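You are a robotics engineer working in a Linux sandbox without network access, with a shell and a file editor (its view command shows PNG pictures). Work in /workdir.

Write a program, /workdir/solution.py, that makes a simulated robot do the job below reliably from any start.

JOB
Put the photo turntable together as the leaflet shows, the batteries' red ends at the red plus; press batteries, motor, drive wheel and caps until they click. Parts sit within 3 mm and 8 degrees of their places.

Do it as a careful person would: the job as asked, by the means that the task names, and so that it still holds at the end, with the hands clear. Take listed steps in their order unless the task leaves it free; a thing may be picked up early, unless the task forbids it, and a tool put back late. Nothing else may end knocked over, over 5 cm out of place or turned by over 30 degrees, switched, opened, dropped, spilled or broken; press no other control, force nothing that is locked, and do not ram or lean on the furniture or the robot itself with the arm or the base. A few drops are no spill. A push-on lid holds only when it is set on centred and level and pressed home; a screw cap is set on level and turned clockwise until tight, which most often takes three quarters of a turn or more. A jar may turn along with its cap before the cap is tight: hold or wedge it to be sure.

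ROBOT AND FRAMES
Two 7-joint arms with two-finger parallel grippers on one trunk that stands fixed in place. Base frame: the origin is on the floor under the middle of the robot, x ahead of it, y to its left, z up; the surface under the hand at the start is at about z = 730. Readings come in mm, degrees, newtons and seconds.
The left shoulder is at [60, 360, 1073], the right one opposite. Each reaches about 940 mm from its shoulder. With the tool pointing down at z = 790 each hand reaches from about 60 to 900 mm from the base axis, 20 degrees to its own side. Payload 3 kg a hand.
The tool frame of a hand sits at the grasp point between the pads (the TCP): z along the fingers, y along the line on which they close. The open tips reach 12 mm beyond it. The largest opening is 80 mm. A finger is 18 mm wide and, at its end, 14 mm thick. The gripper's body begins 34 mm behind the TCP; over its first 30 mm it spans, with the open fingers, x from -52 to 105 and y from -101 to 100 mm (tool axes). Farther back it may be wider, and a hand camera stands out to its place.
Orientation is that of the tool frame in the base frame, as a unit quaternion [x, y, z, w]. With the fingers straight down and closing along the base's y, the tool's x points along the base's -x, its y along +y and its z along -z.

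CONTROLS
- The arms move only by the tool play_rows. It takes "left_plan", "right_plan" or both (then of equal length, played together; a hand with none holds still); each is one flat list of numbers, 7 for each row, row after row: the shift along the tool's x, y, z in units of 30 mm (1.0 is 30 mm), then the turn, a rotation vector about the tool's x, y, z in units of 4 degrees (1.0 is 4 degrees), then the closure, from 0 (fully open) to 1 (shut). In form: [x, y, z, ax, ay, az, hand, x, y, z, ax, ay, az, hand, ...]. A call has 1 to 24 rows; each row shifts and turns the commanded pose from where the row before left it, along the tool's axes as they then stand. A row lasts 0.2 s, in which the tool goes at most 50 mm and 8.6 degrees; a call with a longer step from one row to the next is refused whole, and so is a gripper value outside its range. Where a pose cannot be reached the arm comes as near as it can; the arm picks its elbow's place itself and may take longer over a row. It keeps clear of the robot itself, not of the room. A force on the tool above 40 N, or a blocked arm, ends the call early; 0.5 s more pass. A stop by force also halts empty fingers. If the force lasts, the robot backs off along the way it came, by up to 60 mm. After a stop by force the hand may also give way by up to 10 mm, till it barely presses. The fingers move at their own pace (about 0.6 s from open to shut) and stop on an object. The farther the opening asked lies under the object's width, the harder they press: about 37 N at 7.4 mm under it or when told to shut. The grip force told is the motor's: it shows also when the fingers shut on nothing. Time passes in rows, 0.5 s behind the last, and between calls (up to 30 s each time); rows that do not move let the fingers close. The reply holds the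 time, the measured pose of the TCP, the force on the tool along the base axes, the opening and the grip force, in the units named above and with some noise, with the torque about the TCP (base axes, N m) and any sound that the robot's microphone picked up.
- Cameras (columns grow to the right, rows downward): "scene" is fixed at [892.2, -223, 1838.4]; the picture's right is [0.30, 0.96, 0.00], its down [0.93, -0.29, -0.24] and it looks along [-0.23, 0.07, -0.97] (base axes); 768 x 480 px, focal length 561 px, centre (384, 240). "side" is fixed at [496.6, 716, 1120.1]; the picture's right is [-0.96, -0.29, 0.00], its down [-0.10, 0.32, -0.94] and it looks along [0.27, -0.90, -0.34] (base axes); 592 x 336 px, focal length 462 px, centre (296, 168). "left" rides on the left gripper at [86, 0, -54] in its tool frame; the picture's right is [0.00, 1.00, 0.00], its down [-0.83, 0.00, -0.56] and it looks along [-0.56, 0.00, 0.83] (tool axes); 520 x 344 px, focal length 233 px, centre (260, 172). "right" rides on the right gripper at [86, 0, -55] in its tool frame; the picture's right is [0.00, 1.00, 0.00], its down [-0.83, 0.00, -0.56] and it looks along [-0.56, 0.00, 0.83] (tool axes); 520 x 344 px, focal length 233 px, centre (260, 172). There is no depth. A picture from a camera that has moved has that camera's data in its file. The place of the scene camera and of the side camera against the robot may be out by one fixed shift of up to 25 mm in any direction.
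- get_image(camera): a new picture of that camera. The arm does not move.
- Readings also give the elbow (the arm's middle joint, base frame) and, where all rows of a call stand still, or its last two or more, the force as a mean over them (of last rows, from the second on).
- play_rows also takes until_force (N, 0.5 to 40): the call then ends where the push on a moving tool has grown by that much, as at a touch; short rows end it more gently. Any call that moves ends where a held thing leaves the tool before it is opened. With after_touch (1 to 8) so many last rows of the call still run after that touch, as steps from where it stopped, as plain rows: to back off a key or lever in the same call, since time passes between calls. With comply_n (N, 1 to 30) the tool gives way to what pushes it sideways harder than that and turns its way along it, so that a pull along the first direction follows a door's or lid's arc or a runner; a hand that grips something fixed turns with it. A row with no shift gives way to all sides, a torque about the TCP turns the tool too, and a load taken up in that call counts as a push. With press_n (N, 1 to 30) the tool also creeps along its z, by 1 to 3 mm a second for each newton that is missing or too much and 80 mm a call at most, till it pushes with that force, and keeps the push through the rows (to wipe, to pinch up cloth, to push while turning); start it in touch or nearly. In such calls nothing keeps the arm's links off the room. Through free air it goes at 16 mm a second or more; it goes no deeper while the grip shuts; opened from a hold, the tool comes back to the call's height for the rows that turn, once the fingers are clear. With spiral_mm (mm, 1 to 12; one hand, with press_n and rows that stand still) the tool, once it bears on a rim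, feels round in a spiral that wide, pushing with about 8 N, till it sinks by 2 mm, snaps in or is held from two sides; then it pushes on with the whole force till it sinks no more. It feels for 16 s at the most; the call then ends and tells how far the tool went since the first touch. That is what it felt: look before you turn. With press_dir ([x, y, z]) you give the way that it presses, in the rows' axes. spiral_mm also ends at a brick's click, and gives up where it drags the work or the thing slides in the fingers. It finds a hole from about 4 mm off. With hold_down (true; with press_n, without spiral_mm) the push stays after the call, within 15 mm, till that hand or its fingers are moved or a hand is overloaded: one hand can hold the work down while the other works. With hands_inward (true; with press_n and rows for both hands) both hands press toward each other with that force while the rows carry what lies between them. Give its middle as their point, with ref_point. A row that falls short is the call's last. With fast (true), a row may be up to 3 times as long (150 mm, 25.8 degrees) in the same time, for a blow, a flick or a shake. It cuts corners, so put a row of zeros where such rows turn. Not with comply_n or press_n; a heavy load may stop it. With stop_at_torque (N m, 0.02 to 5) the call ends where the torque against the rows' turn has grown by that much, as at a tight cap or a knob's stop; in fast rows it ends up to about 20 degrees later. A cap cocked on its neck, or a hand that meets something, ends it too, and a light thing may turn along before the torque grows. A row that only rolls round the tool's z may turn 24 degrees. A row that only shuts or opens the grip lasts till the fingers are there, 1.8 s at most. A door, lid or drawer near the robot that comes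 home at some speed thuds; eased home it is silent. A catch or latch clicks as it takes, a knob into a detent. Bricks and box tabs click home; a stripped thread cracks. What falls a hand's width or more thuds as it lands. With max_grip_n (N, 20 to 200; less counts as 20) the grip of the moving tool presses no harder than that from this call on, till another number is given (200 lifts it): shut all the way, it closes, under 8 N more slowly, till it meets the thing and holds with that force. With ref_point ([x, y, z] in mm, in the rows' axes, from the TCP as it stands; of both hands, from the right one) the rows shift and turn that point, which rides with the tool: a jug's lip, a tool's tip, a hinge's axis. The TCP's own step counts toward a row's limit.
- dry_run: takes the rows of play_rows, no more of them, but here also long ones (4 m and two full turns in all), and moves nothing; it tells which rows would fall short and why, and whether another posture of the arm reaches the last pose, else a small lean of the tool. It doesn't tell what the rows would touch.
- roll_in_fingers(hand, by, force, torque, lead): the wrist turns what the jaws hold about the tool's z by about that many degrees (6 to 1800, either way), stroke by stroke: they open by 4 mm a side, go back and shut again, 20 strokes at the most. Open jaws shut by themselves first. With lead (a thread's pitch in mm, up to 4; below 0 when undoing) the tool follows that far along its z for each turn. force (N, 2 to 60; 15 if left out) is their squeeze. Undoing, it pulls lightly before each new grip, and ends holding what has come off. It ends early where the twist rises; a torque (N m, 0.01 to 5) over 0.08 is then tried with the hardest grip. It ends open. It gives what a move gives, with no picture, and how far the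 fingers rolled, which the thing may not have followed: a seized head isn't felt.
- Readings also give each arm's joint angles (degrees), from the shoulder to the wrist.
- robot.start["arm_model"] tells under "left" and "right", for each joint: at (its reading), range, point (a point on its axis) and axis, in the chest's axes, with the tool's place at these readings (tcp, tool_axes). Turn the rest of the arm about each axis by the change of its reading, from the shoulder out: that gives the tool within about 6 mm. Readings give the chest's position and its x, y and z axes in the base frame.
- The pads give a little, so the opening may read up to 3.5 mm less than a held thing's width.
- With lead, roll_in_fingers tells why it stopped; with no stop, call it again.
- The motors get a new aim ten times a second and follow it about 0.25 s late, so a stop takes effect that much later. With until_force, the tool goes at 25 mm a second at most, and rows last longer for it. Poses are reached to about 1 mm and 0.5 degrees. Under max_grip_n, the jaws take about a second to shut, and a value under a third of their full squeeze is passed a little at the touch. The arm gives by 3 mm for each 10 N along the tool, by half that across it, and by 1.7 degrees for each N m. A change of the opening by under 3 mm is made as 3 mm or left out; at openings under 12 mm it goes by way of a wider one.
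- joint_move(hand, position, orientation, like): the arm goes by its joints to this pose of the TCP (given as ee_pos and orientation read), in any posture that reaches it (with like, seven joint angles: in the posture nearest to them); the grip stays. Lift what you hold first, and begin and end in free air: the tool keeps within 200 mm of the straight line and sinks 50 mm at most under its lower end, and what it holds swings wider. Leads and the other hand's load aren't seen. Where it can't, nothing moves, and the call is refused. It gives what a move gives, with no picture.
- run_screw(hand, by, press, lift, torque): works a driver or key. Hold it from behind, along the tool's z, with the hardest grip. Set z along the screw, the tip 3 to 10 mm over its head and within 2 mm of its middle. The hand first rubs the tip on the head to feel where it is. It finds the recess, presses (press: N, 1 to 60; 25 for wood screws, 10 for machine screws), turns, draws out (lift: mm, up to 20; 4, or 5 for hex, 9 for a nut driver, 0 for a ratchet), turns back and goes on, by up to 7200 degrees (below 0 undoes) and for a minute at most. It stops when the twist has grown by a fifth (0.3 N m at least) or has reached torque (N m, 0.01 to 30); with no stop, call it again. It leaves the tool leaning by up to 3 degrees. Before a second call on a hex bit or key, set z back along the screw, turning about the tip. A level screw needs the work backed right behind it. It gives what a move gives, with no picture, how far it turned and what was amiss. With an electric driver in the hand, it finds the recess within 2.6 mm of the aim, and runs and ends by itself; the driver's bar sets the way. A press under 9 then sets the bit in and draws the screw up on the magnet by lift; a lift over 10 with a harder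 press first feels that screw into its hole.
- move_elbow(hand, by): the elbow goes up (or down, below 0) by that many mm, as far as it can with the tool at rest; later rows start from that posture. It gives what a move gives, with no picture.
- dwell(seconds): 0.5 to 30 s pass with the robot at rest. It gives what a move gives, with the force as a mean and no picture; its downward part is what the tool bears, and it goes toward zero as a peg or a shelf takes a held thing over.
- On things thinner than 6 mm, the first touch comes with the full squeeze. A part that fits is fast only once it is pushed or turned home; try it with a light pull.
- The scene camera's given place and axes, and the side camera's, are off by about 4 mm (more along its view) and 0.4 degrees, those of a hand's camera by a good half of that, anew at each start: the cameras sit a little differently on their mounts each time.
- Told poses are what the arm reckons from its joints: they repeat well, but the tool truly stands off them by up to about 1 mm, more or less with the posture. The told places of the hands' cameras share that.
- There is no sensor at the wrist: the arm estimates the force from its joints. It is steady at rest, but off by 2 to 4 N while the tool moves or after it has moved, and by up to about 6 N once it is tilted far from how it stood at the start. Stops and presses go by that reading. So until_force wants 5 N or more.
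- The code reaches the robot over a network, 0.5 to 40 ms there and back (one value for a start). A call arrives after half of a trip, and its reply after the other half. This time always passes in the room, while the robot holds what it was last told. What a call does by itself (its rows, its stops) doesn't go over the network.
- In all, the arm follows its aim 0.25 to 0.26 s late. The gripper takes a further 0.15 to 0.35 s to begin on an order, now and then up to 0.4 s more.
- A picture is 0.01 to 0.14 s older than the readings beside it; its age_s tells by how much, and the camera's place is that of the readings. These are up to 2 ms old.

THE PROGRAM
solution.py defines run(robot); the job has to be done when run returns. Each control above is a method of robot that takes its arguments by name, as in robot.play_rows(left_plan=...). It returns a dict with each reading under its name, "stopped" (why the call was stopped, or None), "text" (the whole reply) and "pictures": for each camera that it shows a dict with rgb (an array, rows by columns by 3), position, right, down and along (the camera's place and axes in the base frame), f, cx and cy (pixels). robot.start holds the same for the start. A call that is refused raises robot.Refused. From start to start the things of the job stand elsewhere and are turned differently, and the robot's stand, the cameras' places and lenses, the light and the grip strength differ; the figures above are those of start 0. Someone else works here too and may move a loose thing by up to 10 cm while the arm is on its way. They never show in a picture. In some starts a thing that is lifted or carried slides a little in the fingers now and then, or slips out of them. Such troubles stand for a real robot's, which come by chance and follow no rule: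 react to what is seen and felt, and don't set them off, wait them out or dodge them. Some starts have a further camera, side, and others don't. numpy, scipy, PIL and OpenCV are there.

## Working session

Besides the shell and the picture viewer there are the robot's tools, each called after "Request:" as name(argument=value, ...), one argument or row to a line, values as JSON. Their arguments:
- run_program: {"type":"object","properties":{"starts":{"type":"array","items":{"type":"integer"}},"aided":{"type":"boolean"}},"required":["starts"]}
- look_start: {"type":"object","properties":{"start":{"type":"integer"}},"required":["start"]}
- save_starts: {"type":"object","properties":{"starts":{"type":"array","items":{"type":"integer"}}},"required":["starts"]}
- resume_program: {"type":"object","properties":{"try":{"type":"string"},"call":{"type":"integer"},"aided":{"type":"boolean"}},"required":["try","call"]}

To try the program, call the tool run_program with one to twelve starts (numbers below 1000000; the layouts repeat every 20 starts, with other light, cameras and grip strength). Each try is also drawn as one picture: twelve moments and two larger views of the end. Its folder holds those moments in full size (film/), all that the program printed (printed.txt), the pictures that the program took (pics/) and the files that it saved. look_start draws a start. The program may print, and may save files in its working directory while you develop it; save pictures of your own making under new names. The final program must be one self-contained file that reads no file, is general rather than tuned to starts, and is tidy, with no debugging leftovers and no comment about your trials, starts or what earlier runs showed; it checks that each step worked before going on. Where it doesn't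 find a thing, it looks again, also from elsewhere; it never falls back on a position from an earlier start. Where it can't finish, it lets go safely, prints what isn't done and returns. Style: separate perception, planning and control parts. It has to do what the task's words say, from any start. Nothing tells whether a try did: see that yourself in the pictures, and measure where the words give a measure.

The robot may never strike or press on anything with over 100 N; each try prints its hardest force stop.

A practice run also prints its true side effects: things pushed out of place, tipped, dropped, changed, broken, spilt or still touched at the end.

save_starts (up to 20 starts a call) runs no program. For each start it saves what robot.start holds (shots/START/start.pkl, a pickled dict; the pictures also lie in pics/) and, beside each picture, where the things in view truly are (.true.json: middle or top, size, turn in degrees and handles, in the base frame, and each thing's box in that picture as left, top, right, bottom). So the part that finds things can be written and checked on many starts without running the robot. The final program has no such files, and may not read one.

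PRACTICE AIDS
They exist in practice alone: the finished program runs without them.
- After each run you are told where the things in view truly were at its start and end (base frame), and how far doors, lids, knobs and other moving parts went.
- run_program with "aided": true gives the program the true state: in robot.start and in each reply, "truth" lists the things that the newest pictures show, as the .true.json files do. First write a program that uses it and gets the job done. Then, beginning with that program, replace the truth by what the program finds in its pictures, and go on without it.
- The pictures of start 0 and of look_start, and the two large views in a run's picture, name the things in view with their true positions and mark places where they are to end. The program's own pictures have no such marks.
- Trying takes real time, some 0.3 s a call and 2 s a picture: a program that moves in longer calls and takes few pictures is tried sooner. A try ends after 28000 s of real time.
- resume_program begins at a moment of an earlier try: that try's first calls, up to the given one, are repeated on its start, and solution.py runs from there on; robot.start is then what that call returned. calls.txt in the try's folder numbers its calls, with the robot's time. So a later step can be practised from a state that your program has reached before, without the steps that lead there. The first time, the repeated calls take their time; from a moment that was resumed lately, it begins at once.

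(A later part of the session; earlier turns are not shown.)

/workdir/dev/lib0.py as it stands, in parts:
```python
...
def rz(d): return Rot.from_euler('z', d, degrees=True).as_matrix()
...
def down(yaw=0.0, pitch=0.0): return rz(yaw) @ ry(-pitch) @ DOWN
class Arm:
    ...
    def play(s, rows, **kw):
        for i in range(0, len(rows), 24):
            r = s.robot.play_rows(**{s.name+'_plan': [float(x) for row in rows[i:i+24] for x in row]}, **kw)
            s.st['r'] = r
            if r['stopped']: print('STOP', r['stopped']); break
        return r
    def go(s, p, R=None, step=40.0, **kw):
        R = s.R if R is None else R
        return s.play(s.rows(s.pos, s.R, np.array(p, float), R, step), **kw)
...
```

Request:
run_program(
  starts=[0],
)

```text
start 0: the program ran to its end; ended at 29 s after 36 calls; force stops 0; side effects: none; picture: runs/003_start0/film.png
truly, at the start (base frame, mm): turntable base middle [791.0, -207.0, 759.0], turned -91.0 degrees; roller middle [669.0, -355.0, 747.0], turned -90.0 degrees; roller middle [669.0, -407.0, 747.0], turned -90.0 degrees; roller middle [669.0, -459.0, 747.0], turned -90.0 degrees; roller middle [669.0, -511.0, 747.0], turned -90.0 degrees; roller middle [669.0, -563.0, 747.0], turned -90.0 degrees; roller middle [669.0, -615.0, 747.0], turned -90.0 degrees; circuit board middle [691.0, 55.0, 742.0], turned -91.0 degrees; brass bush middle [740.0, -360.0, 746.0], turned -90.0 degrees; thrust bearing middle [740.0, -425.0, 744.0], turned -90.0 degrees; carrier wheel middle [805.0, -553.0, 745.0], turned -90.0 degrees; platter ring middle [826.0, 163.0, 749.0], turned -91.0 degrees; battery middle [692.0, 210.0, 742.0], turned -91.0 degrees; battery middle [691.0, 130.0, 742.0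], turned -91.0 degrees; motor middle [805.0, -360.0, 748.0], turned -90.0 degrees; drive wheel middle [817.0, -431.0, 739.0], turned 5.0 degrees
truly, at the end (base frame, mm): turntable base middle [791.0, -207.0, 759.0], turned -91.0 degrees; roller middle [669.0, -355.0, 747.0], turned -90.0 degrees; roller middle [669.0, -407.0, 747.0], turned -90.0 degrees; roller middle [669.0, -459.0, 747.0], turned -90.0 degrees; roller middle [669.0, -511.0, 747.0], turned -90.0 degrees; roller middle [669.0, -563.0, 747.0], turned -90.0 degrees; circuit board middle [691.0, 55.0, 742.0], turned -91.0 degrees; brass bush middle [740.0, -360.0, 746.0], turned -90.0 degrees; thrust bearing middle [740.0, -425.0, 744.0], turned -90.0 degrees; carrier wheel middle [805.0, -553.0, 745.0], turned -90.0 degrees; platter ring middle [826.0, 163.0, 749.0], turned -91.0 degrees; battery middle [692.0, 210.0, 742.0], turned -91.0 degrees; battery middle [691.0, 130.0, 742.0], turned -91.0 degrees; motor middle [805.0, -360.0, 748.0], turned -90.0 degrees; drive wheel middle [817.0, -431.0, 739.0], turned 5.0 degrees; centre cap middle [855.0, -3.0, 739.0], turned -91.0 degrees
[780, -207, 950] -> [ 779.9 -206.4  950.5] [0.11 0.11 0.  ] 2.2 []
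taken
time: 2.2
left_ee_pos: [628.1, 158.1, 1031.6]
left_orientation: [0.0, 1.0, 0.0, 0.001]
left_force: [-1.1, -0.2, 1.4]
left_ft_torque: [-0.02, -0.14, -0.1]
left_gripper_width: 80.0
left_grip_force: 0.1
left_joint angles: [16.3, 11.5, 3.5, 109.7, -0.8, 58.8, 20.1]
left_elbow: [197.0, 315.0, 1366.0]
right_ee_pos: [779.9, -206.4, 950.5]
right_orientation: [0.0, 1.0, -0.001, -0.001]
right_force: [0.2, 0.5, 1.4]
right_ft_torque: [-0.04, 0.09, 0.0]
right_gripper_width: 80.0
right_grip_force: 0.1
right_joint angles: [8.4, 41.0, 5.0, 76.0, -3.7, 63.3, 13.9]
right_elbow: [326.0, -313.0, 1257.1]
right joints allow a turn about the tool's z of: [120.0, -240.0]
chest position: [-0.3, -0.2, 1073.3]
chest axes: [[1.0, 0.0001, 0.0002], [-0.0001, 1.0, 0.0], [-0.0002, 0.0, 1.0]]
[900, -60, 990] -> [900.1 -60.5 990.9] [ 0.07 -0.06  0.22] 4.5 []
[900, -170, 990] -> [ 900.7 -169.3  988.1] [-0.25  0.2  -0.04] 6.5 []
[900, -280, 990] -> [ 899.9 -280.6  990. ] [-0.03 -0.02 -0.11] 7.8 []
[880, -280, 920] -> [ 880.3 -279.6  921.6] [-0.03 -0.75 -0.11] 8.8 []
[880, -170, 920] -> [ 879.8 -171.3  917.9] [0.43 0.7  0.22] 10.0 []
[880, -60, 920] -> [879.8 -58.2 921. ] [-0.11 -0.17  0.03] 11.3 []
[790, -207, 880] -> [ 790.8 -207.9  879.7] [-0.11 -0.23 -0.46] 13.1 []
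[800, -207, 830] -> [ 799.8 -208.5  831.1] [-0.23  0.23  0.11] 14.8 []
[850, -207, 830] -> [ 849.5 -206.8  830.4] [0.23 0.   0.11] 15.9 []
[850, -207, 880] -> [ 849.  -206.7  832.1] [  0.09 -19.31   0.13] 17.1 []
[790, -207, 900] -> [ 790.4 -206.9  900. ] [0.34 0.   0.23] 19.5 []
[790, -400, 830] -> [ 790.8 -399.4  829.6] [-0.34  0.   -0.23] 21.2 []
[690, -400, 810] -> [ 689.8 -400.2  809.2] [ 0.11  0.   -0.11] 22.4 []
[830, -560, 830] -> [ 829.8 -560.   830. ] [0.11 0.23 0.23] 24.2 []
[700, 60, 830] -> [699.9  59.8 829.3] [-0.11  0.11  0.  ] 26.0 []
[800, 20, 830] -> [792.9  23.4 831.2] [ 0.   -0.11  0.  ] 27.4 []
[800, 160, 830] -> [800.3 160.4 828.3] [ 0.   -0.11  0.  ] 29.1 []
```

```bash
cd /workdir; ls runs/003_start0 runs/003_start0/pics runs/003_start0/film; cat runs/003_start0/calls.txt | cut -c1-200 | head -40
cat > dev/mont.py <<'E'
import sys
from PIL import Image, ImageDraw
out=sys.argv[1]; cols=int(sys.argv[2]); sc=float(sys.argv[3]); fs=sys.argv[4:]
ims=[Image.open(f).convert('RGB') for f in fs]
w=int(max(i.width for i in ims)*sc); h=int(max(i.height for i in ims)*sc)
W=Image.new('RGB',(w*cols,h*((len(ims)+cols-1)//cols)))
for k,(i,f) in enumerate(zip(ims,fs)):
    j=i.resize((int(i.width*sc),int(i.height*sc)),Image.LANCZOS); ImageDraw.Draw(j).text((3,3),f.split('/')[-1],fill=(255,255,0))
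    W.paste(j,((k%cols)*w,(k//cols)*h))
W.save(out)
E
python3 dev/mont.py pics/m.png 3 1 $(ls runs/003_start0/pics/*.png | grep -v 000_)
```

```text
runs/003_start0:
calls.txt
film
film.png
pics
printed.txt
solution.py

runs/003_start0/film:
00_0s.png
01_0s.png
02_6s.png
03_6s.png
04_13s.png
05_13s.png
06_19s.png
07_19s.png
08_26s.png
09_26s.png
10_29s.png
11_29s.png

runs/003_start0/pics:
000_left.json
000_left.png
000_right.json
000_right.png
000_scene.json
000_scene.png
000_side.json
000_side.png
002_right.json
002_right.png
004_right.json
004_right.png
007_right.json
007_right.png
009_right.json
009_right.png
011_right.json
011_right.png
013_right.json
013_right.png
015_right.json
015_right.png
018_right.json
018_right.png
020_right.json
020_right.png
022_right.json
022_right.png
024_right.json
024_right.png
027_right.json
027_right.png
029_right.json
029_right.png
031_right.json
031_right.png
033_right.json
033_right.png
036_left.json
036_left.png
038_left.json
038_left.png
040_left.json
040_left.png
1 2.2 s play_rows
2 2.2 s get_image
3 4.5 s play_rows
4 4.5 s get_image
5 6.5 s play_rows
6 6.5 s get_image
7 7.8 s play_rows
8 7.8 s get_image
9 8.8 s play_rows
10 8.8 s get_image
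11 10.0 s play_rows
12 10.0 s get_image
13 11.3 s play_rows
14 11.4 s get_image
15 13.1 s play_rows
16 13.1 s get_image
17 14.8 s play_rows
18 14.8 s get_image
19 15.9 s play_rows
20 16.0 s get_image
21 17.1 s play_rows
22 17.2 s get_image
23 19.5 s play_rows
24 19.5 s get_image
25 21.2 s play_rows
26 21.3 s get_image
27 22.4 s play_rows
28 22.5 s get_image
29 24.2 s play_rows
30 24.3 s get_image
31 26.0 s play_rows
32 26.1 s get_image
33 27.4 s play_rows
34 27.4 s get_image
35 29.1 s play_rows
36 29.1 s get_image
```

View /workdir/pics/m.png

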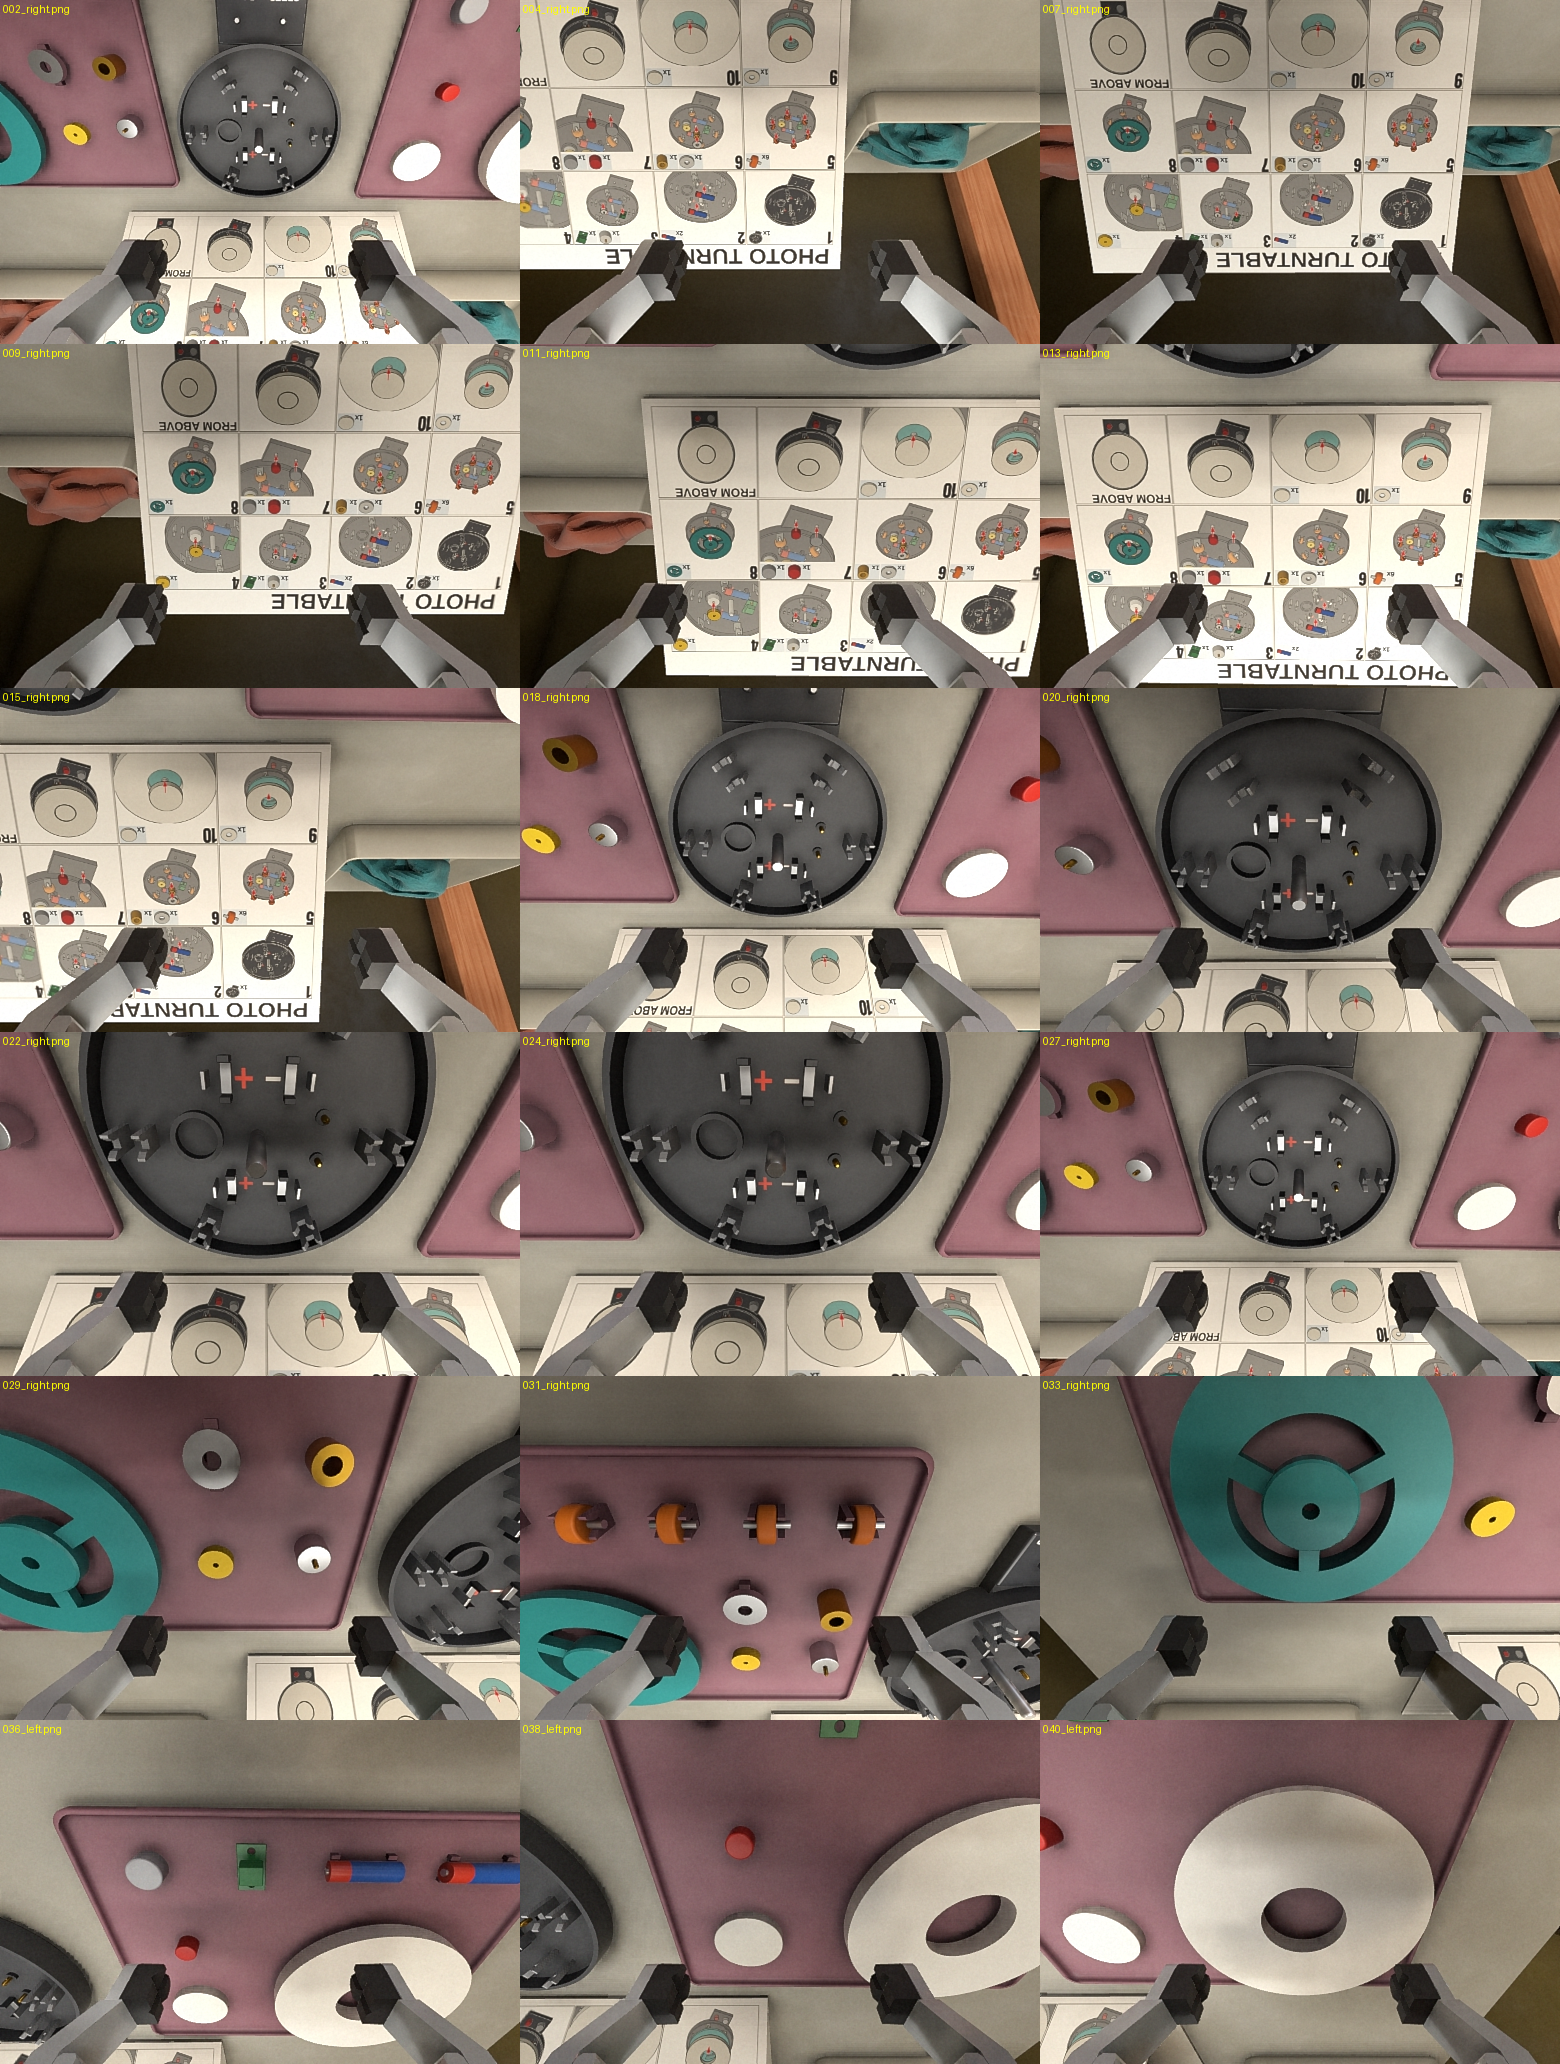

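```bash
cd /workdir; python3 -c "
from PIL import Image
a=Image.open('runs/003_start0/pics/007_right.png').crop((0,0,470,280)).rotate(180)
a.resize((a.width*4,a.height*4),Image.LANCZOS).save('pics/m.png')
"
```

```text
(no output)
```

View /workdir/pics/m.png

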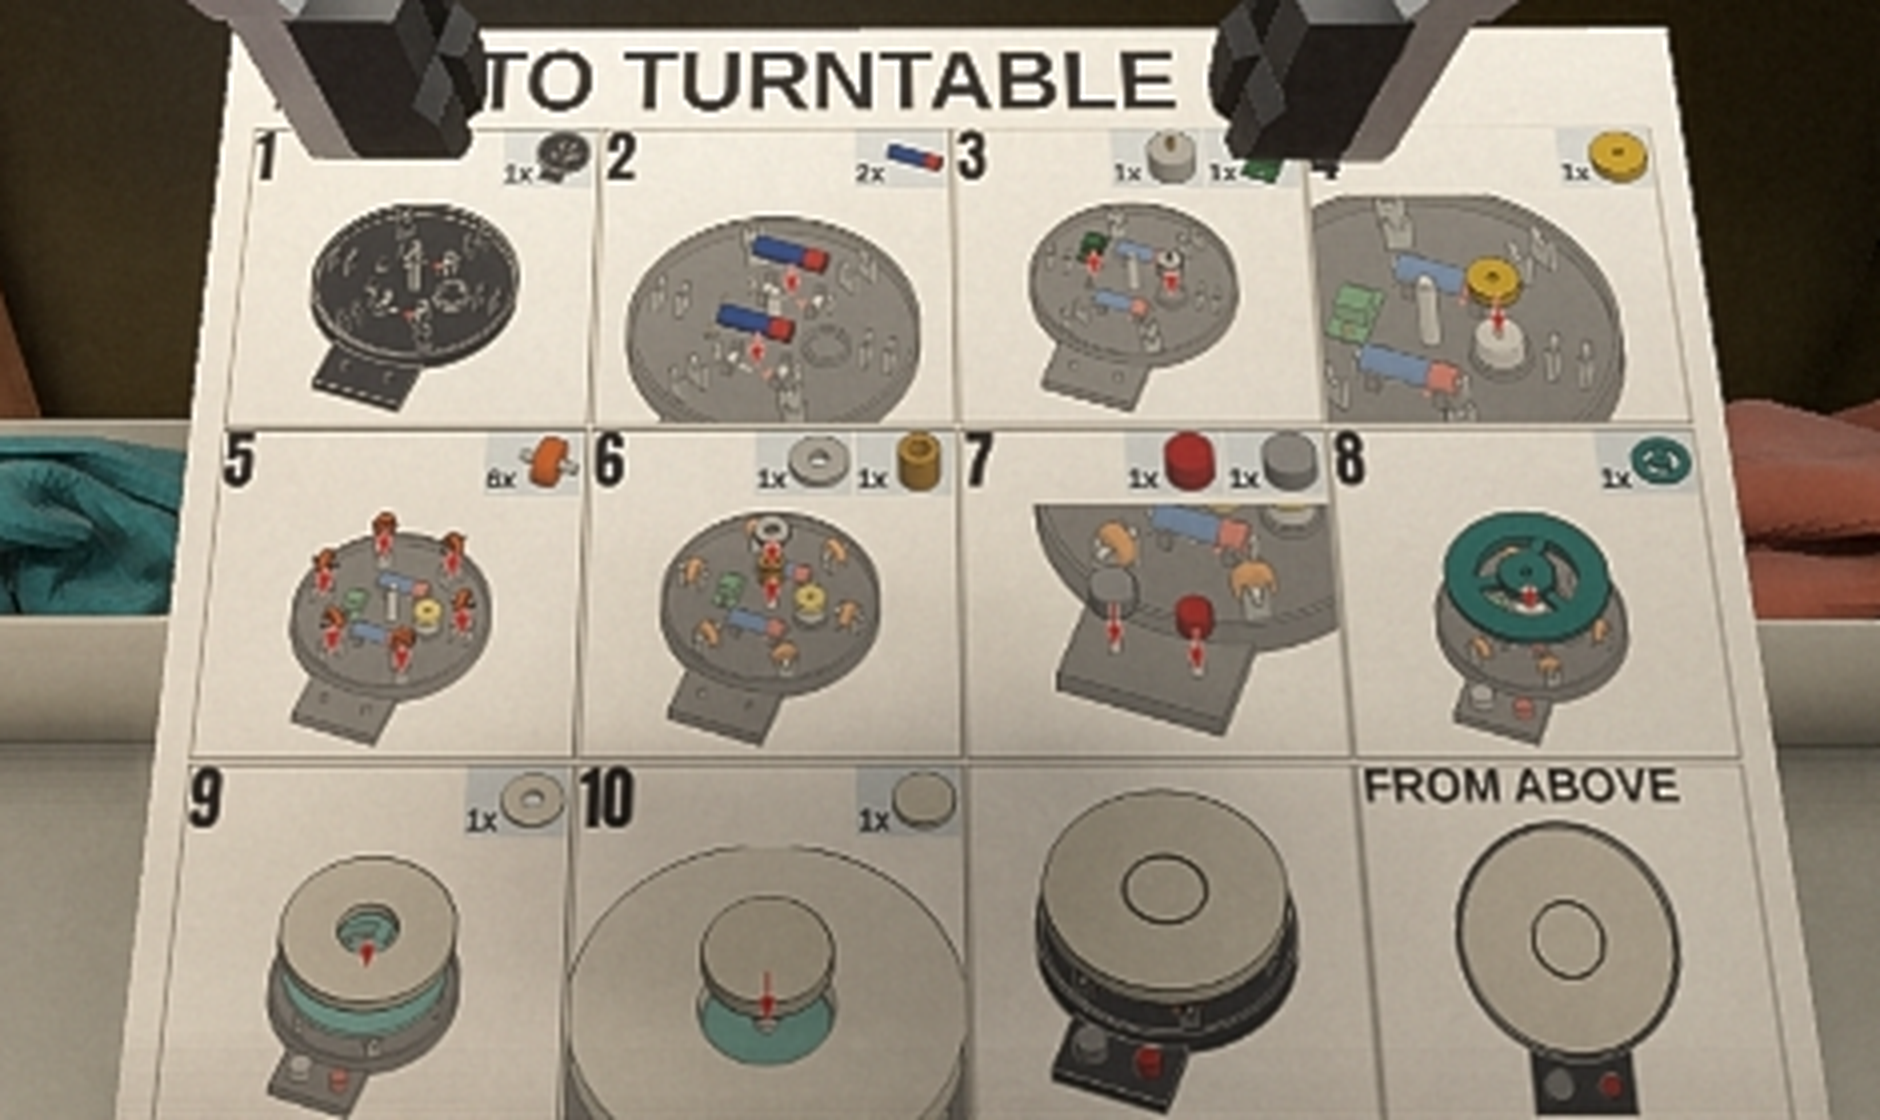

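```bash
cd /workdir; cat > /tmp/a.py <<'E'
import json,glob,pickle,collections
N=collections.defaultdict(set)
for f in glob.glob('shots/*/pics/*.true.json')+glob.glob('runs/*/pics/*.true.json'):
    d=json.load(open(f))
    for t in d['things']:
        N[t['name']].add((tuple(t['size']),tuple(t['foot_top_z']),t['tilt'],tuple(sorted(t))))
for k,v in N.items(): print(k,[x[:3] for x in v], set(x[3] for x in v))
for s in range(20):
  for c in ('left','right','scene','side'):
    d=json.load(open(f'shots/{s}/pics/000_{c}.true.json'))
    print(len(d['things']),end=' ')
print()
for s in range(20):
    d=json.load(open(f'shots/{s}/pics/000_left.true.json'))
    print(s,[(t['name'],t['centre']) for t in d['things'] if 'cap' in t['name'] or 'knob' in t['name']])
E
python3 /tmp/a.py; cat runs/003_start0/pics/020_right.json; cat runs/003_start0/pics/000_right.json
```

```text
turntable base [((188.0, 230.0, 58.0), (730.0, 788.0), 0)] {('box', 'centre', 'foot_top_z', 'name', 'size', 'tilt', 'yaw')}
roller [((26.0, 22.0, 22.0), (733.0, 760.0), 15), ((26.0, 22.0, 22.0), (733.0, 760.0), 15)] {('centre', 'foot_top_z', 'name', 'size', 'tilt', 'yaw'), ('box', 'centre', 'foot_top_z', 'name', 'size', 'tilt', 'yaw')}
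circuit board [((20.0, 36.0, 14.0), (735.0, 749.0), 0), ((20.0, 36.0, 14.0), (735.0, 749.0), 0)] {('centre', 'foot_top_z', 'name', 'size', 'tilt', 'yaw'), ('box', 'centre', 'foot_top_z', 'name', 'size', 'tilt', 'yaw')}
brass bush [((22.0, 22.0, 22.0), (735.0, 757.0), 0), ((22.0, 22.0, 22.0), (735.0, 757.0), 0)] {('centre', 'foot_top_z', 'name', 'size', 'tilt', 'yaw'), ('box', 'centre', 'foot_top_z', 'name', 'size', 'tilt', 'yaw')}
thrust bearing [((32.0, 32.0, 6.0), (741.0, 747.0), 0), ((32.0, 32.0, 6.0), (741.0, 747.0), 0)] {('centre', 'foot_top_z', 'name', 'size', 'tilt', 'yaw'), ('box', 'centre', 'foot_top_z', 'name', 'size', 'tilt', 'yaw')}
carrier wheel [((164.0, 164.0, 21.0), (735.0, 756.0), 0), ((164.0, 164.0, 21.0), (735.0, 756.0), 0)] {('centre', 'foot_top_z', 'name', 'size', 'tilt', 'yaw'), ('box', 'centre', 'foot_top_z', 'name', 'size', 'tilt', 'yaw')}
platter ring [((176.0, 176.0, 14.0), (735.0, 760.0), 4), ((176.0, 176.0, 14.0), (742.0, 756.0), 0), ((176.0, 176.0, 14.0), (742.0, 756.0), 0)] {('centre', 'foot_top_z', 'name', 'size', 'tilt', 'yaw'), ('box', 'centre', 'foot_top_z', 'name', 'size', 'tilt', 'yaw')}
battery [((50.0, 14.0, 15.0), (734.0, 750.0), 4), ((50.0, 14.0, 15.0), (734.0, 750.0), 4)] {('centre', 'foot_top_z', 'name', 'size', 'tilt', 'yaw'), ('box', 'centre', 'foot_top_z', 'name', 'size', 'tilt', 'yaw')}
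motor [((24.0, 24.0, 26.0), (735.0, 761.0), 0), ((24.0, 24.0, 26.0), (735.0, 761.0), 0)] {('centre', 'foot_top_z', 'name', 'size', 'tilt', 'yaw'), ('box', 'centre', 'foot_top_z', 'name', 'size', 'tilt', 'yaw')}
drive wheel [((26.0, 26.0, 8.0), (735.0, 743.0), 0), ((26.0, 26.0, 8.0), (735.0, 743.0), 0)] {('centre', 'foot_top_z', 'name', 'size', 'tilt', 'yaw'), ('box', 'centre', 'foot_top_z', 'name', 'size', 'tilt', 'yaw')}
16 16 16 16 16 16 16 16 16 16 16 16 16 16 16 16 16 16 16 16 16 16 16 16 16 16 16 16 16 16 16 16 16 16 16 16 16 16 16 16 16 16 16 16 16 16 16 16 16 16 16 16 16 16 16 16 16 16 16 16 16 16 16 16 16 16 16 16 16 16 16 16 16 16 16 16 16 16 16 16 
0 []
1 []
2 []
3 []
4 []
5 []
6 []
7 []
8 []
9 []
10 []
11 []
12 []
13 []
14 []
15 []
16 []
17 []
18 []
19 []
{"position": [714.2, -209.2, 885.2], "right": [0.0032, 1.0, 0.004], "down": [0.8289, -0.0049, 0.5593], "along": [0.5593, 0.0016, -0.8289], "f": 233.3, "cx": 260.0, "cy": 172.0, "age_s": 0.11}{"position": [448.6, -379.7, 1110.4], "right": [0.0006, 1.0, -0.0001], "down": [0.827, -0.0004, 0.5623], "along": [0.5623, -0.0005, -0.827], "f": 233.3, "cx": 260.0, "cy": 172.0, "age_s": 0.106}
```

```bash
cd /workdir; cat >> dev/lib0.py <<'E'
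CAM_P=np.array([86.,0,-54.5])
def view_pose(target, dist, yaw, elev, img_ang=-5.0):
    """TCP pose that puts target at dist from the camera, seen at elevation elev, heading yaw."""
    pitch=(90-elev)-34.0-img_ang
    Rm=down(yaw,pitch)
    d=rz(yaw)@np.array([math.cos(math.radians(elev)),0,-math.sin(math.radians(elev))])
    cam=np.array(target,float)-dist*d
    return cam-Rm@CAM_P, Rm
LOG=[]
def snap(a,tag):
    r=a.robot.get_image(camera=a.name)
    LOG.append(dict(tag=tag,hand=a.name,pos=r[a.name+'_ee_pos'],q=r[a.name+'_orientation'],joints=r[a.name+'_joint angles'],width=r[a.name+'_gripper_width'],pic=r['pictures'][a.name],truth=r.get('truth')))
    return r
def save(name='log.pkl'): pickle.dump(LOG,open(name,'wb'))
E
cat > dev/ex2.py <<'E'
def run(robot):
    st={'r':robot.start}
    L,R=Arm(robot,'left',st),Arm(robot,'right',st)
    def shot(a,p,Rm,tag):
        p=np.array(p,float)
        r=a.go(p,Rm); 
        a.play([[0]*6+[a.closure]]*2)
        print(tag,p.round(),'->',(a.pos-p).round(1),np.degrees(Rot.from_matrix(Rm.T@a.R).as_rotvec()).round(2))
        return snap(a,tag)
    R.go([700,-207,900],down())
    for p,y in [((760,-207,815),0),((720,-207,800),0),((690,-207,790),0),((640,-207,780),0),((830,-207,810),0),((812,-207,810),45),((812,-207,810),90),((812,-250,810),90),((812,-160,810),90),((812,-207,810),0),((812,-207,810),-45),((812,-207,810),-90),((812,-250,810),-90),((812,-160,810),-90),((780,-207,810),-135),((780,-207,810),-179),((700,-207,800),-179),((700,-207,850),-90)]:
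        shot(R,p,down(y),'base')
    R.go([680,-407,850],down())
    for p,y,pt in [((690,-407,785),0,0),((640,-407,790),0,15),((669,-400,785),-90,0),((760,-380,790),-90,0),((760,-390,790),0,0),((720,-390,790),0,15),((820,-390,790),0,0),((790,-390,795),0,20),((740,-553,790),0,0),((700,-553,790),0,25),((800,-553,810),0,0)]:
        shot(R,p,down(y,pt),'rtray')
    R.go([600,-407,950],down())
    L.go([700,100,900],down())
    for p,y,pt in [((700,130,780),0,0),((660,130,785),0,20),((691,140,780),90,0),((700,55,780),0,0),((660,55,785),0,20),((691,55,780),-90,0),((700,-10,780),0,0),((760,0,780),0,0),((820,20,790),-25,25),((760,160,790),0,20),((800,160,820),0,0)]:
        shot(L,p,down(y,pt),'ltray')
    save()
    print(st['r'].get('truth'))
E
cat dev/lib0.py dev/ex2.py > solution.py
```

```text
(no output)
```

Request:
run_program(
  starts=[6],
  aided=true,
)

```text
start 6: the program crashed; ended at 4 s after 4 calls; force stops 0; side effects: none; picture: runs/004_start6/film.png
truly, at the start (base frame, mm): turntable base middle [785.0, -200.0, 759.0], turned -90.0 degrees; roller middle [669.0, -355.0, 747.0], turned -90.0 degrees; roller middle [669.0, -407.0, 747.0], turned -90.0 degrees; roller middle [669.0, -459.0, 747.0], turned -90.0 degrees; roller middle [669.0, -511.0, 747.0], turned -90.0 degrees; roller middle [669.0, -563.0, 747.0], turned -90.0 degrees; roller middle [669.0, -615.0, 747.0], turned -90.0 degrees; circuit board middle [688.0, 48.0, 742.0], turned -93.0 degrees; brass bush middle [740.0, -360.0, 746.0], turned -90.0 degrees; thrust bearing middle [740.0, -425.0, 744.0], turned -90.0 degrees; carrier wheel middle [805.0, -553.0, 745.0], turned -90.0 degrees; platter ring middle [826.0, 152.0, 749.0], turned -93.0 degrees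; battery middle [694.0, 203.0, 742.0], turned -93.0 degrees; battery middle [690.0, 123.0, 742.0], turned -93.0 degrees; motor middle [805.0, -360.0, 748.0], turned -90.0 degrees; drive wheel middle [805.0, -425.0, 739.0], turned -90.0 degrees
truly, at the end (base frame, mm): turntable base middle [696.0, -199.0, 759.0], turned -89.0 degrees; roller middle [669.0, -355.0, 747.0], turned -90.0 degrees; roller middle [669.0, -407.0, 747.0], turned -90.0 degrees; roller middle [669.0, -459.0, 747.0], turned -90.0 degrees; roller middle [669.0, -511.0, 747.0], turned -90.0 degrees; roller middle [669.0, -563.0, 747.0], turned -90.0 degrees; roller middle [669.0, -615.0, 747.0], turned -90.0 degrees; circuit board middle [688.0, 48.0, 742.0], turned -93.0 degrees; brass bush middle [740.0, -360.0, 746.0], turned -90.0 degrees; thrust bearing middle [740.0, -425.0, 744.0], turned -90.0 degrees; carrier wheel middle [805.0, -553.0, 745.0], turned -90.0 degrees; platter ring middle [826.0, 152.0, 749.0], turned -93.0 degrees; battery middle [694.0, 203.0, 742.0], turned -93.0 degrees; battery middle [690.0, 123.0, 742.0], turned -93.0 degrees; motor middle [805.0, -360.0, 748.0], turned -90.0 degrees; drive wheel middle [805.0, -425.0, 739.0], turned -90.0 degrees
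base [ 760. -207.  815.] -> [ 0.1 -0.3  0.2] [ 0.   -0.11  0.  ]
Traceback (most recent call last):
  File "solution.py", line 68, in run
    shot(R,p,down(y),'base')
    ~~~~^^^^^^^^^^^^^^^^^^^^
  File "solution.py", line 65, in shot
    return snap(a,tag)
  File "solution.py", line 54, in snap
    LOG.append(dict(tag=tag,hand=a.name,pos=r[a.name+'_ee_pos'],q=r[a.name+'_orientation'],joints=r[a.name+'_joint angles'],width=r[a.name+'_gripper_width'],pic=r['pictures'][a.name],truth=r.get('truth')))
                                            ~^^^^^^^^^^^^^^^^^^
KeyError: 'right_ee_pos'
```

```bash
cd /workdir; python3 - <<'E'
s=open('dev/lib0.py').read()
s=s.replace("""    LOG.append(dict(tag=tag,hand=a.name,pos=r[a.name+'_ee_pos'],q=r[a.name+'_orientation'],joints=r[a.name+'_joint angles'],width=r[a.name+'_gripper_width']""","""    q=a.st['r']
    if not LOG: print({k:v for k,v in r.items() if k not in('pictures','truth')})
    LOG.append(dict(tag=tag,hand=a.name,pos=q[a.name+'_ee_pos'],q=q[a.name+'_orientation'],joints=q[a.name+'_joint angles'],width=q[a.name+'_gripper_width']""")
open('dev/lib0.py','w').write(s)
E
cat dev/lib0.py dev/ex2.py > solution.py
```

```text
(no output)
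```

Request:
run_program(
  starts=[5],
  aided=true,
)

```text
start 5: the program ran to its end; ended at 114 s after 124 calls; force stops 0; side effects: none; picture: runs/005_start5/film.png
truly, at the start (base frame, mm): turntable base middle [785.0, -200.0, 759.0], turned -90.0 degrees; roller middle [669.0, -355.0, 747.0], turned -90.0 degrees; roller middle [669.0, -407.0, 747.0], turned -90.0 degrees; roller middle [669.0, -459.0, 747.0], turned -90.0 degrees; roller middle [669.0, -511.0, 747.0], turned -90.0 degrees; roller middle [669.0, -563.0, 747.0], turned -90.0 degrees; roller middle [669.0, -615.0, 747.0], turned -90.0 degrees; circuit board middle [670.0, 40.0, 742.0], turned -90.0 degrees; brass bush middle [740.0, -360.0, 746.0], turned -90.0 degrees; thrust bearing middle [740.0, -425.0, 744.0], turned -90.0 degrees; carrier wheel middle [805.0, -553.0, 745.0], turned -90.0 degrees; platter ring middle [847.0, 126.0, 749.0], turned 172.0 degrees; battery middle [668.0, 195.0, 742.0], turned -90.0 degrees; battery middle [668.0, 115.0, 742.0], turned -90.0 degrees; motor middle [805.0, -360.0, 748.0], turned -90.0 degrees; drive wheel middle [840.0, -419.0, 739.0], turned 83.0 degrees
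truly, at the end (base frame, mm): turntable base middle [785.0, -200.0, 759.0], turned -90.0 degrees; roller middle [669.0, -355.0, 747.0], turned -90.0 degrees; roller middle [669.0, -407.0, 747.0], turned -90.0 degrees; roller middle [669.0, -459.0, 747.0], turned -90.0 degrees; roller middle [669.0, -511.0, 747.0], turned -90.0 degrees; roller middle [669.0, -563.0, 747.0], turned -90.0 degrees; roller middle [669.0, -615.0, 747.0], turned -90.0 degrees; circuit board middle [670.0, 40.0, 742.0], turned -90.0 degrees; brass bush middle [740.0, -360.0, 746.0], turned -90.0 degrees; thrust bearing middle [740.0, -425.0, 744.0], turned -90.0 degrees; carrier wheel middle [805.0, -553.0, 745.0], turned -90.0 degrees; platter ring middle [847.0, 126.0, 749.0], turned 172.0 degrees; battery middle [668.0, 195.0, 742.0], turned -90.0 degrees; battery middle [668.0, 115.0, 742.0], turned -90.0 degrees; motor middle [805.0, -360.0, 748.0], turned -90.0 degrees; drive wheel middle [840.0, -419.0, 739.0], turned 83.0 degrees
.    0.  ]
ltray [760.   0. 780.] -> [0.2 0.1 0.1] [-0.11  0.    0.  ]
ltray [820.  20. 790.] -> [-0.2  0.1 -0.4] [0.15 0.01 0.05]
ltray [760. 160. 790.] -> [ 0.6 -0.3 -0.4] [-0.21 -0.15  0.15]
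ltray [800. 160. 820.] -> [-0.3 -0.1 -0.3] [ 0.34 -0.23  0.11]
[{'name': 'turntable base', 'centre': [785.0, -200.0, 759.0], 'size': [188.0, 230.0, 58.0], 'yaw': -90.0, 'tilt': 0, 'foot_top_z': [730.0, 788.0]}, {'name': 'roller', 'centre': [669.0, -355.0, 747.0], 'size': [26.0, 22.0, 22.0], 'yaw': -90.0, 'tilt': 15, 'foot_top_z': [733.0, 760.0]}, {'name': 'roller', 'centre': [669.0, -407.0, 747.0], 'size': [26.0, 22.0, 22.0], 'yaw': -90.0, 'tilt': 15, 'foot_top_z': [733.0, 760.0]}, {'name': 'roller', 'centre': [669.0, -459.0, 747.0], 'size': [26.0, 22.0, 22.0], 'yaw': -90.0, 'tilt': 15, 'foot_top_z': [733.0, 760.0]}, {'name': 'roller', 'centre': [669.0, -511.0, 747.0], 'size': [26.0, 22.0, 22.0], 'yaw': -90.0, 'tilt': 15, 'foot_top_z': [733.0, 760.0]}, {'name': 'roller', 'centre': [669.0, -563.0, 747.0], 'size': [26.0, 22.0, 22.0], 'yaw': -90.0, 'tilt': 15, 'foot_top_z': [733.0, 760.0]}, {'name': 'roller', 'centre': [669.0, -615.0, 747.0], 'size': [26.0, 22.0, 22.0], 'yaw': -90.0, 'tilt': 15, 'foot_top_z': [733.0, 760.0]}, {'name': 'circuit board', 'centre': [670.0, 40.0, 742.0], 'size': [20.0, 36.0, 14.0], 'yaw': -90.0, 'tilt': 0, 'foot_top_z': [735.0, 749.0]}, {'name': 'brass bush', 'centre': [740.0, -360.0, 746.0], 'size': [22.0, 22.0, 22.0], 'yaw': -90.0, 'tilt': 0, 'foot_top_z': [735.0, 757.0]}, {'name': 'thrust bearing', 'centre': [740.0, -425.0, 744.0], 'size': [32.0, 32.0, 6.0], 'yaw': -90.0, 'tilt': 0, 'foot_top_z': [741.0, 747.0]}, {'name': 'carrier wheel', 'centre': [805.0, -553.0, 745.0], 'size': [164.0, 164.0, 21.0], 'yaw': -90.0, 'tilt': 0, 'foot_top_z': [735.0, 756.0]}, {'name': 'platter ring', 'centre': [847.0, 126.0, 749.0], 'size': [176.0, 176.0, 14.0], 'yaw': 172.0, 'tilt': 0, 'foot_top_z': [742.0, 756.0]}, {'name': 'battery', 'centre': [668.0, 195.0,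 742.0], 'size': [50.0, 14.0, 15.0], 'yaw': -90.0, 'tilt': 4, 'foot_top_z': [734.0, 750.0]}, {'name': 'battery', 'centre': [668.0, 115.0, 742.0], 'size': [50.0, 14.0, 15.0], 'yaw': -90.0, 'tilt': 4, 'foot_top_z': [734.0, 750.0]}, {'name': 'motor', 'centre': [805.0, -360.0, 748.0], 'size': [24.0, 24.0, 26.0], 'yaw': -90.0, 'tilt': 0, 'foot_top_z': [735.0, 761.0]}, {'name': 'drive wheel', 'centre': [840.0, -419.0, 739.0], 'size': [26.0, 26.0, 8.0], 'yaw': 83.0, 'tilt': 0, 'foot_top_z': [735.0, 743.0]}]
```

```bash
cd /workdir; ls runs/005_start5; cut -c1-160 runs/005_start5/printed.txt | head -20; cat > dev/u.py <<'E'
import numpy as np, pickle, cv2, math, json
from PIL import Image, ImageDraw
from scipy.spatial.transform import Rotation as Rot
def load(p): return pickle.load(open(p,'rb'))
def axes(p): return np.array([p['right'],p['down'],p['along']],float)
def proj(p,X):
    c=(np.atleast_2d(X)-p['position'])@axes(p).T
    return np.c_[p['cx']+p['f']*c[:,0]/c[:,2],p['cy']+p['f']*c[:,1]/c[:,2]]
def back(p,u,v,z):
    d=np.array([(u-p['cx'])/p['f'],(v-p['cy'])/p['f'],1])@axes(p)
    return p['position']+d*(z-p['position'][2])/d[2]
def ortho(p,cx,cy,z,half,res=0.25):
    n=int(2*half/res); g=(np.arange(n)-n/2+.5)*res
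    X,Y=np.meshgrid(cx-g,cy-g,indexing='ij')
    uv=proj(p,np.c_[X.ravel(),Y.ravel(),np.full(X.size,z)]).astype(np.float32)-0.5
    return cv2.remap(p['rgb'],uv[:,0].reshape(n,n),uv[:,1].reshape(n,n),cv2.INTER_CUBIC)
def gam(a,g=0.6): return (255*(a/255.)**g).astype(np.uint8)
def mont(ims,cols,out='/workdir/pics/m.png',sc=1,labels=None):
    ims=[cv2.resize(np.ascontiguousarray(i),None,fx=sc,fy=sc,interpolation=cv2.INTER_CUBIC if sc>1 else cv2.INTER_AREA) if sc!=1 else i for i in ims]
    h=max(i.shape[0] for i in ims); w=max(i.shape[1] for i in ims)
    W=np.zeros((h*((len(ims)+cols-1)//cols),w*cols,3),np.uint8)
    for k,i in enumerate(ims):
        y,x=(k//cols)*h,(k%cols)*w
        W[y:y+i.shape[0],x:x+i.shape[1]]=i
        cv2.putText(W,str(labels[k] if labels else k),(x+3,y+14),0,0.5,(255,255,0),1)
    Image.fromarray(W).save(out)
E
python3 -c "
import sys; sys.path.insert(0,'dev')
from u import *
L=load('runs/005_start5/log.pkl')
ii=[0,2,4,6,11,14]
mont([gam(L[i]['pic']['rgb']) for i in ii],2,sc=1.9,labels=ii)
"
```

```text
calls.txt
film
film.png
log.pkl
pics
printed.txt
solution.py
base [ 760. -207.  815.] -> [-0.1 -0.6 -0.6] [0. 0. 0.]
{'stopped': None, 'text': 'taken', 'taken': ''}
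base [ 720. -207.  800.] -> [-0.3  0.4  0.9] [ 0.   -0.11  0.  ]
base [ 690. -207.  790.] -> [0.2 0.  0. ] [ 0.   -0.11  0.  ]
base [ 640. -207.  780.] -> [ 0.6  0.  -0.5] [ 0.   -0.11  0.  ]
base [ 830. -207.  810.] -> [-0.1 -0.2 -0.2] [-0.11  0.11  0.  ]
base [ 812. -207.  810.] -> [ 0.   0.6 -0.3] [0.21 0.09 0.08]
base [ 812. -207.  810.] -> [-0.1 -0.9 -0.4] [ 0.    0.   -0.16]
base [ 812. -250.  810.] -> [-0.1 -0.1  0.3] [ 0.    0.   -0.16]
base [ 812. -160.  810.] -> [0.4 0.7 0. ] [-0.   -0.16  0.4 ]
base [ 812. -207.  810.] -> [ 0.3 -0.4 -0.2] [ 0.    0.11 -0.23]
base [ 812. -207.  810.] -> [-0.1  0.2 -0.4] [ 0.21 -0.09  0.13]
base [ 812. -207.  810.] -> [0.2 0.4 0.4] [ 0.16  0.   -0.16]
base [ 812. -250.  810.] -> [-0.7  0.3  0.2] [-0.32 -0.    0.32]
base [ 812. -160.  810.] -> [-0.4 -0.3  0.2] [ 0.08  0.08 -0.16]
base [ 780. -207.  810.] -> [0.3 0.  0. ] [ 0.09 -0.21 -0.03]
base [ 780. -207.  810.] -> [ 0.3 -0.5 -0.2] [  0.    -0.12 -43.05]
base [ 700. -207.  800.] -> [80.3 -0.5  9.8] [  0.    -0.12 -43.05]
base [ 700. -207.  850.] -> [-0.5 -0.4 -0.1] [-0.08 -0.08 -0.16]
rtray [ 690. -407.  785.] -> [ 0.4 -0.5 -0.7] [-0.11  0.11  0.11]
```

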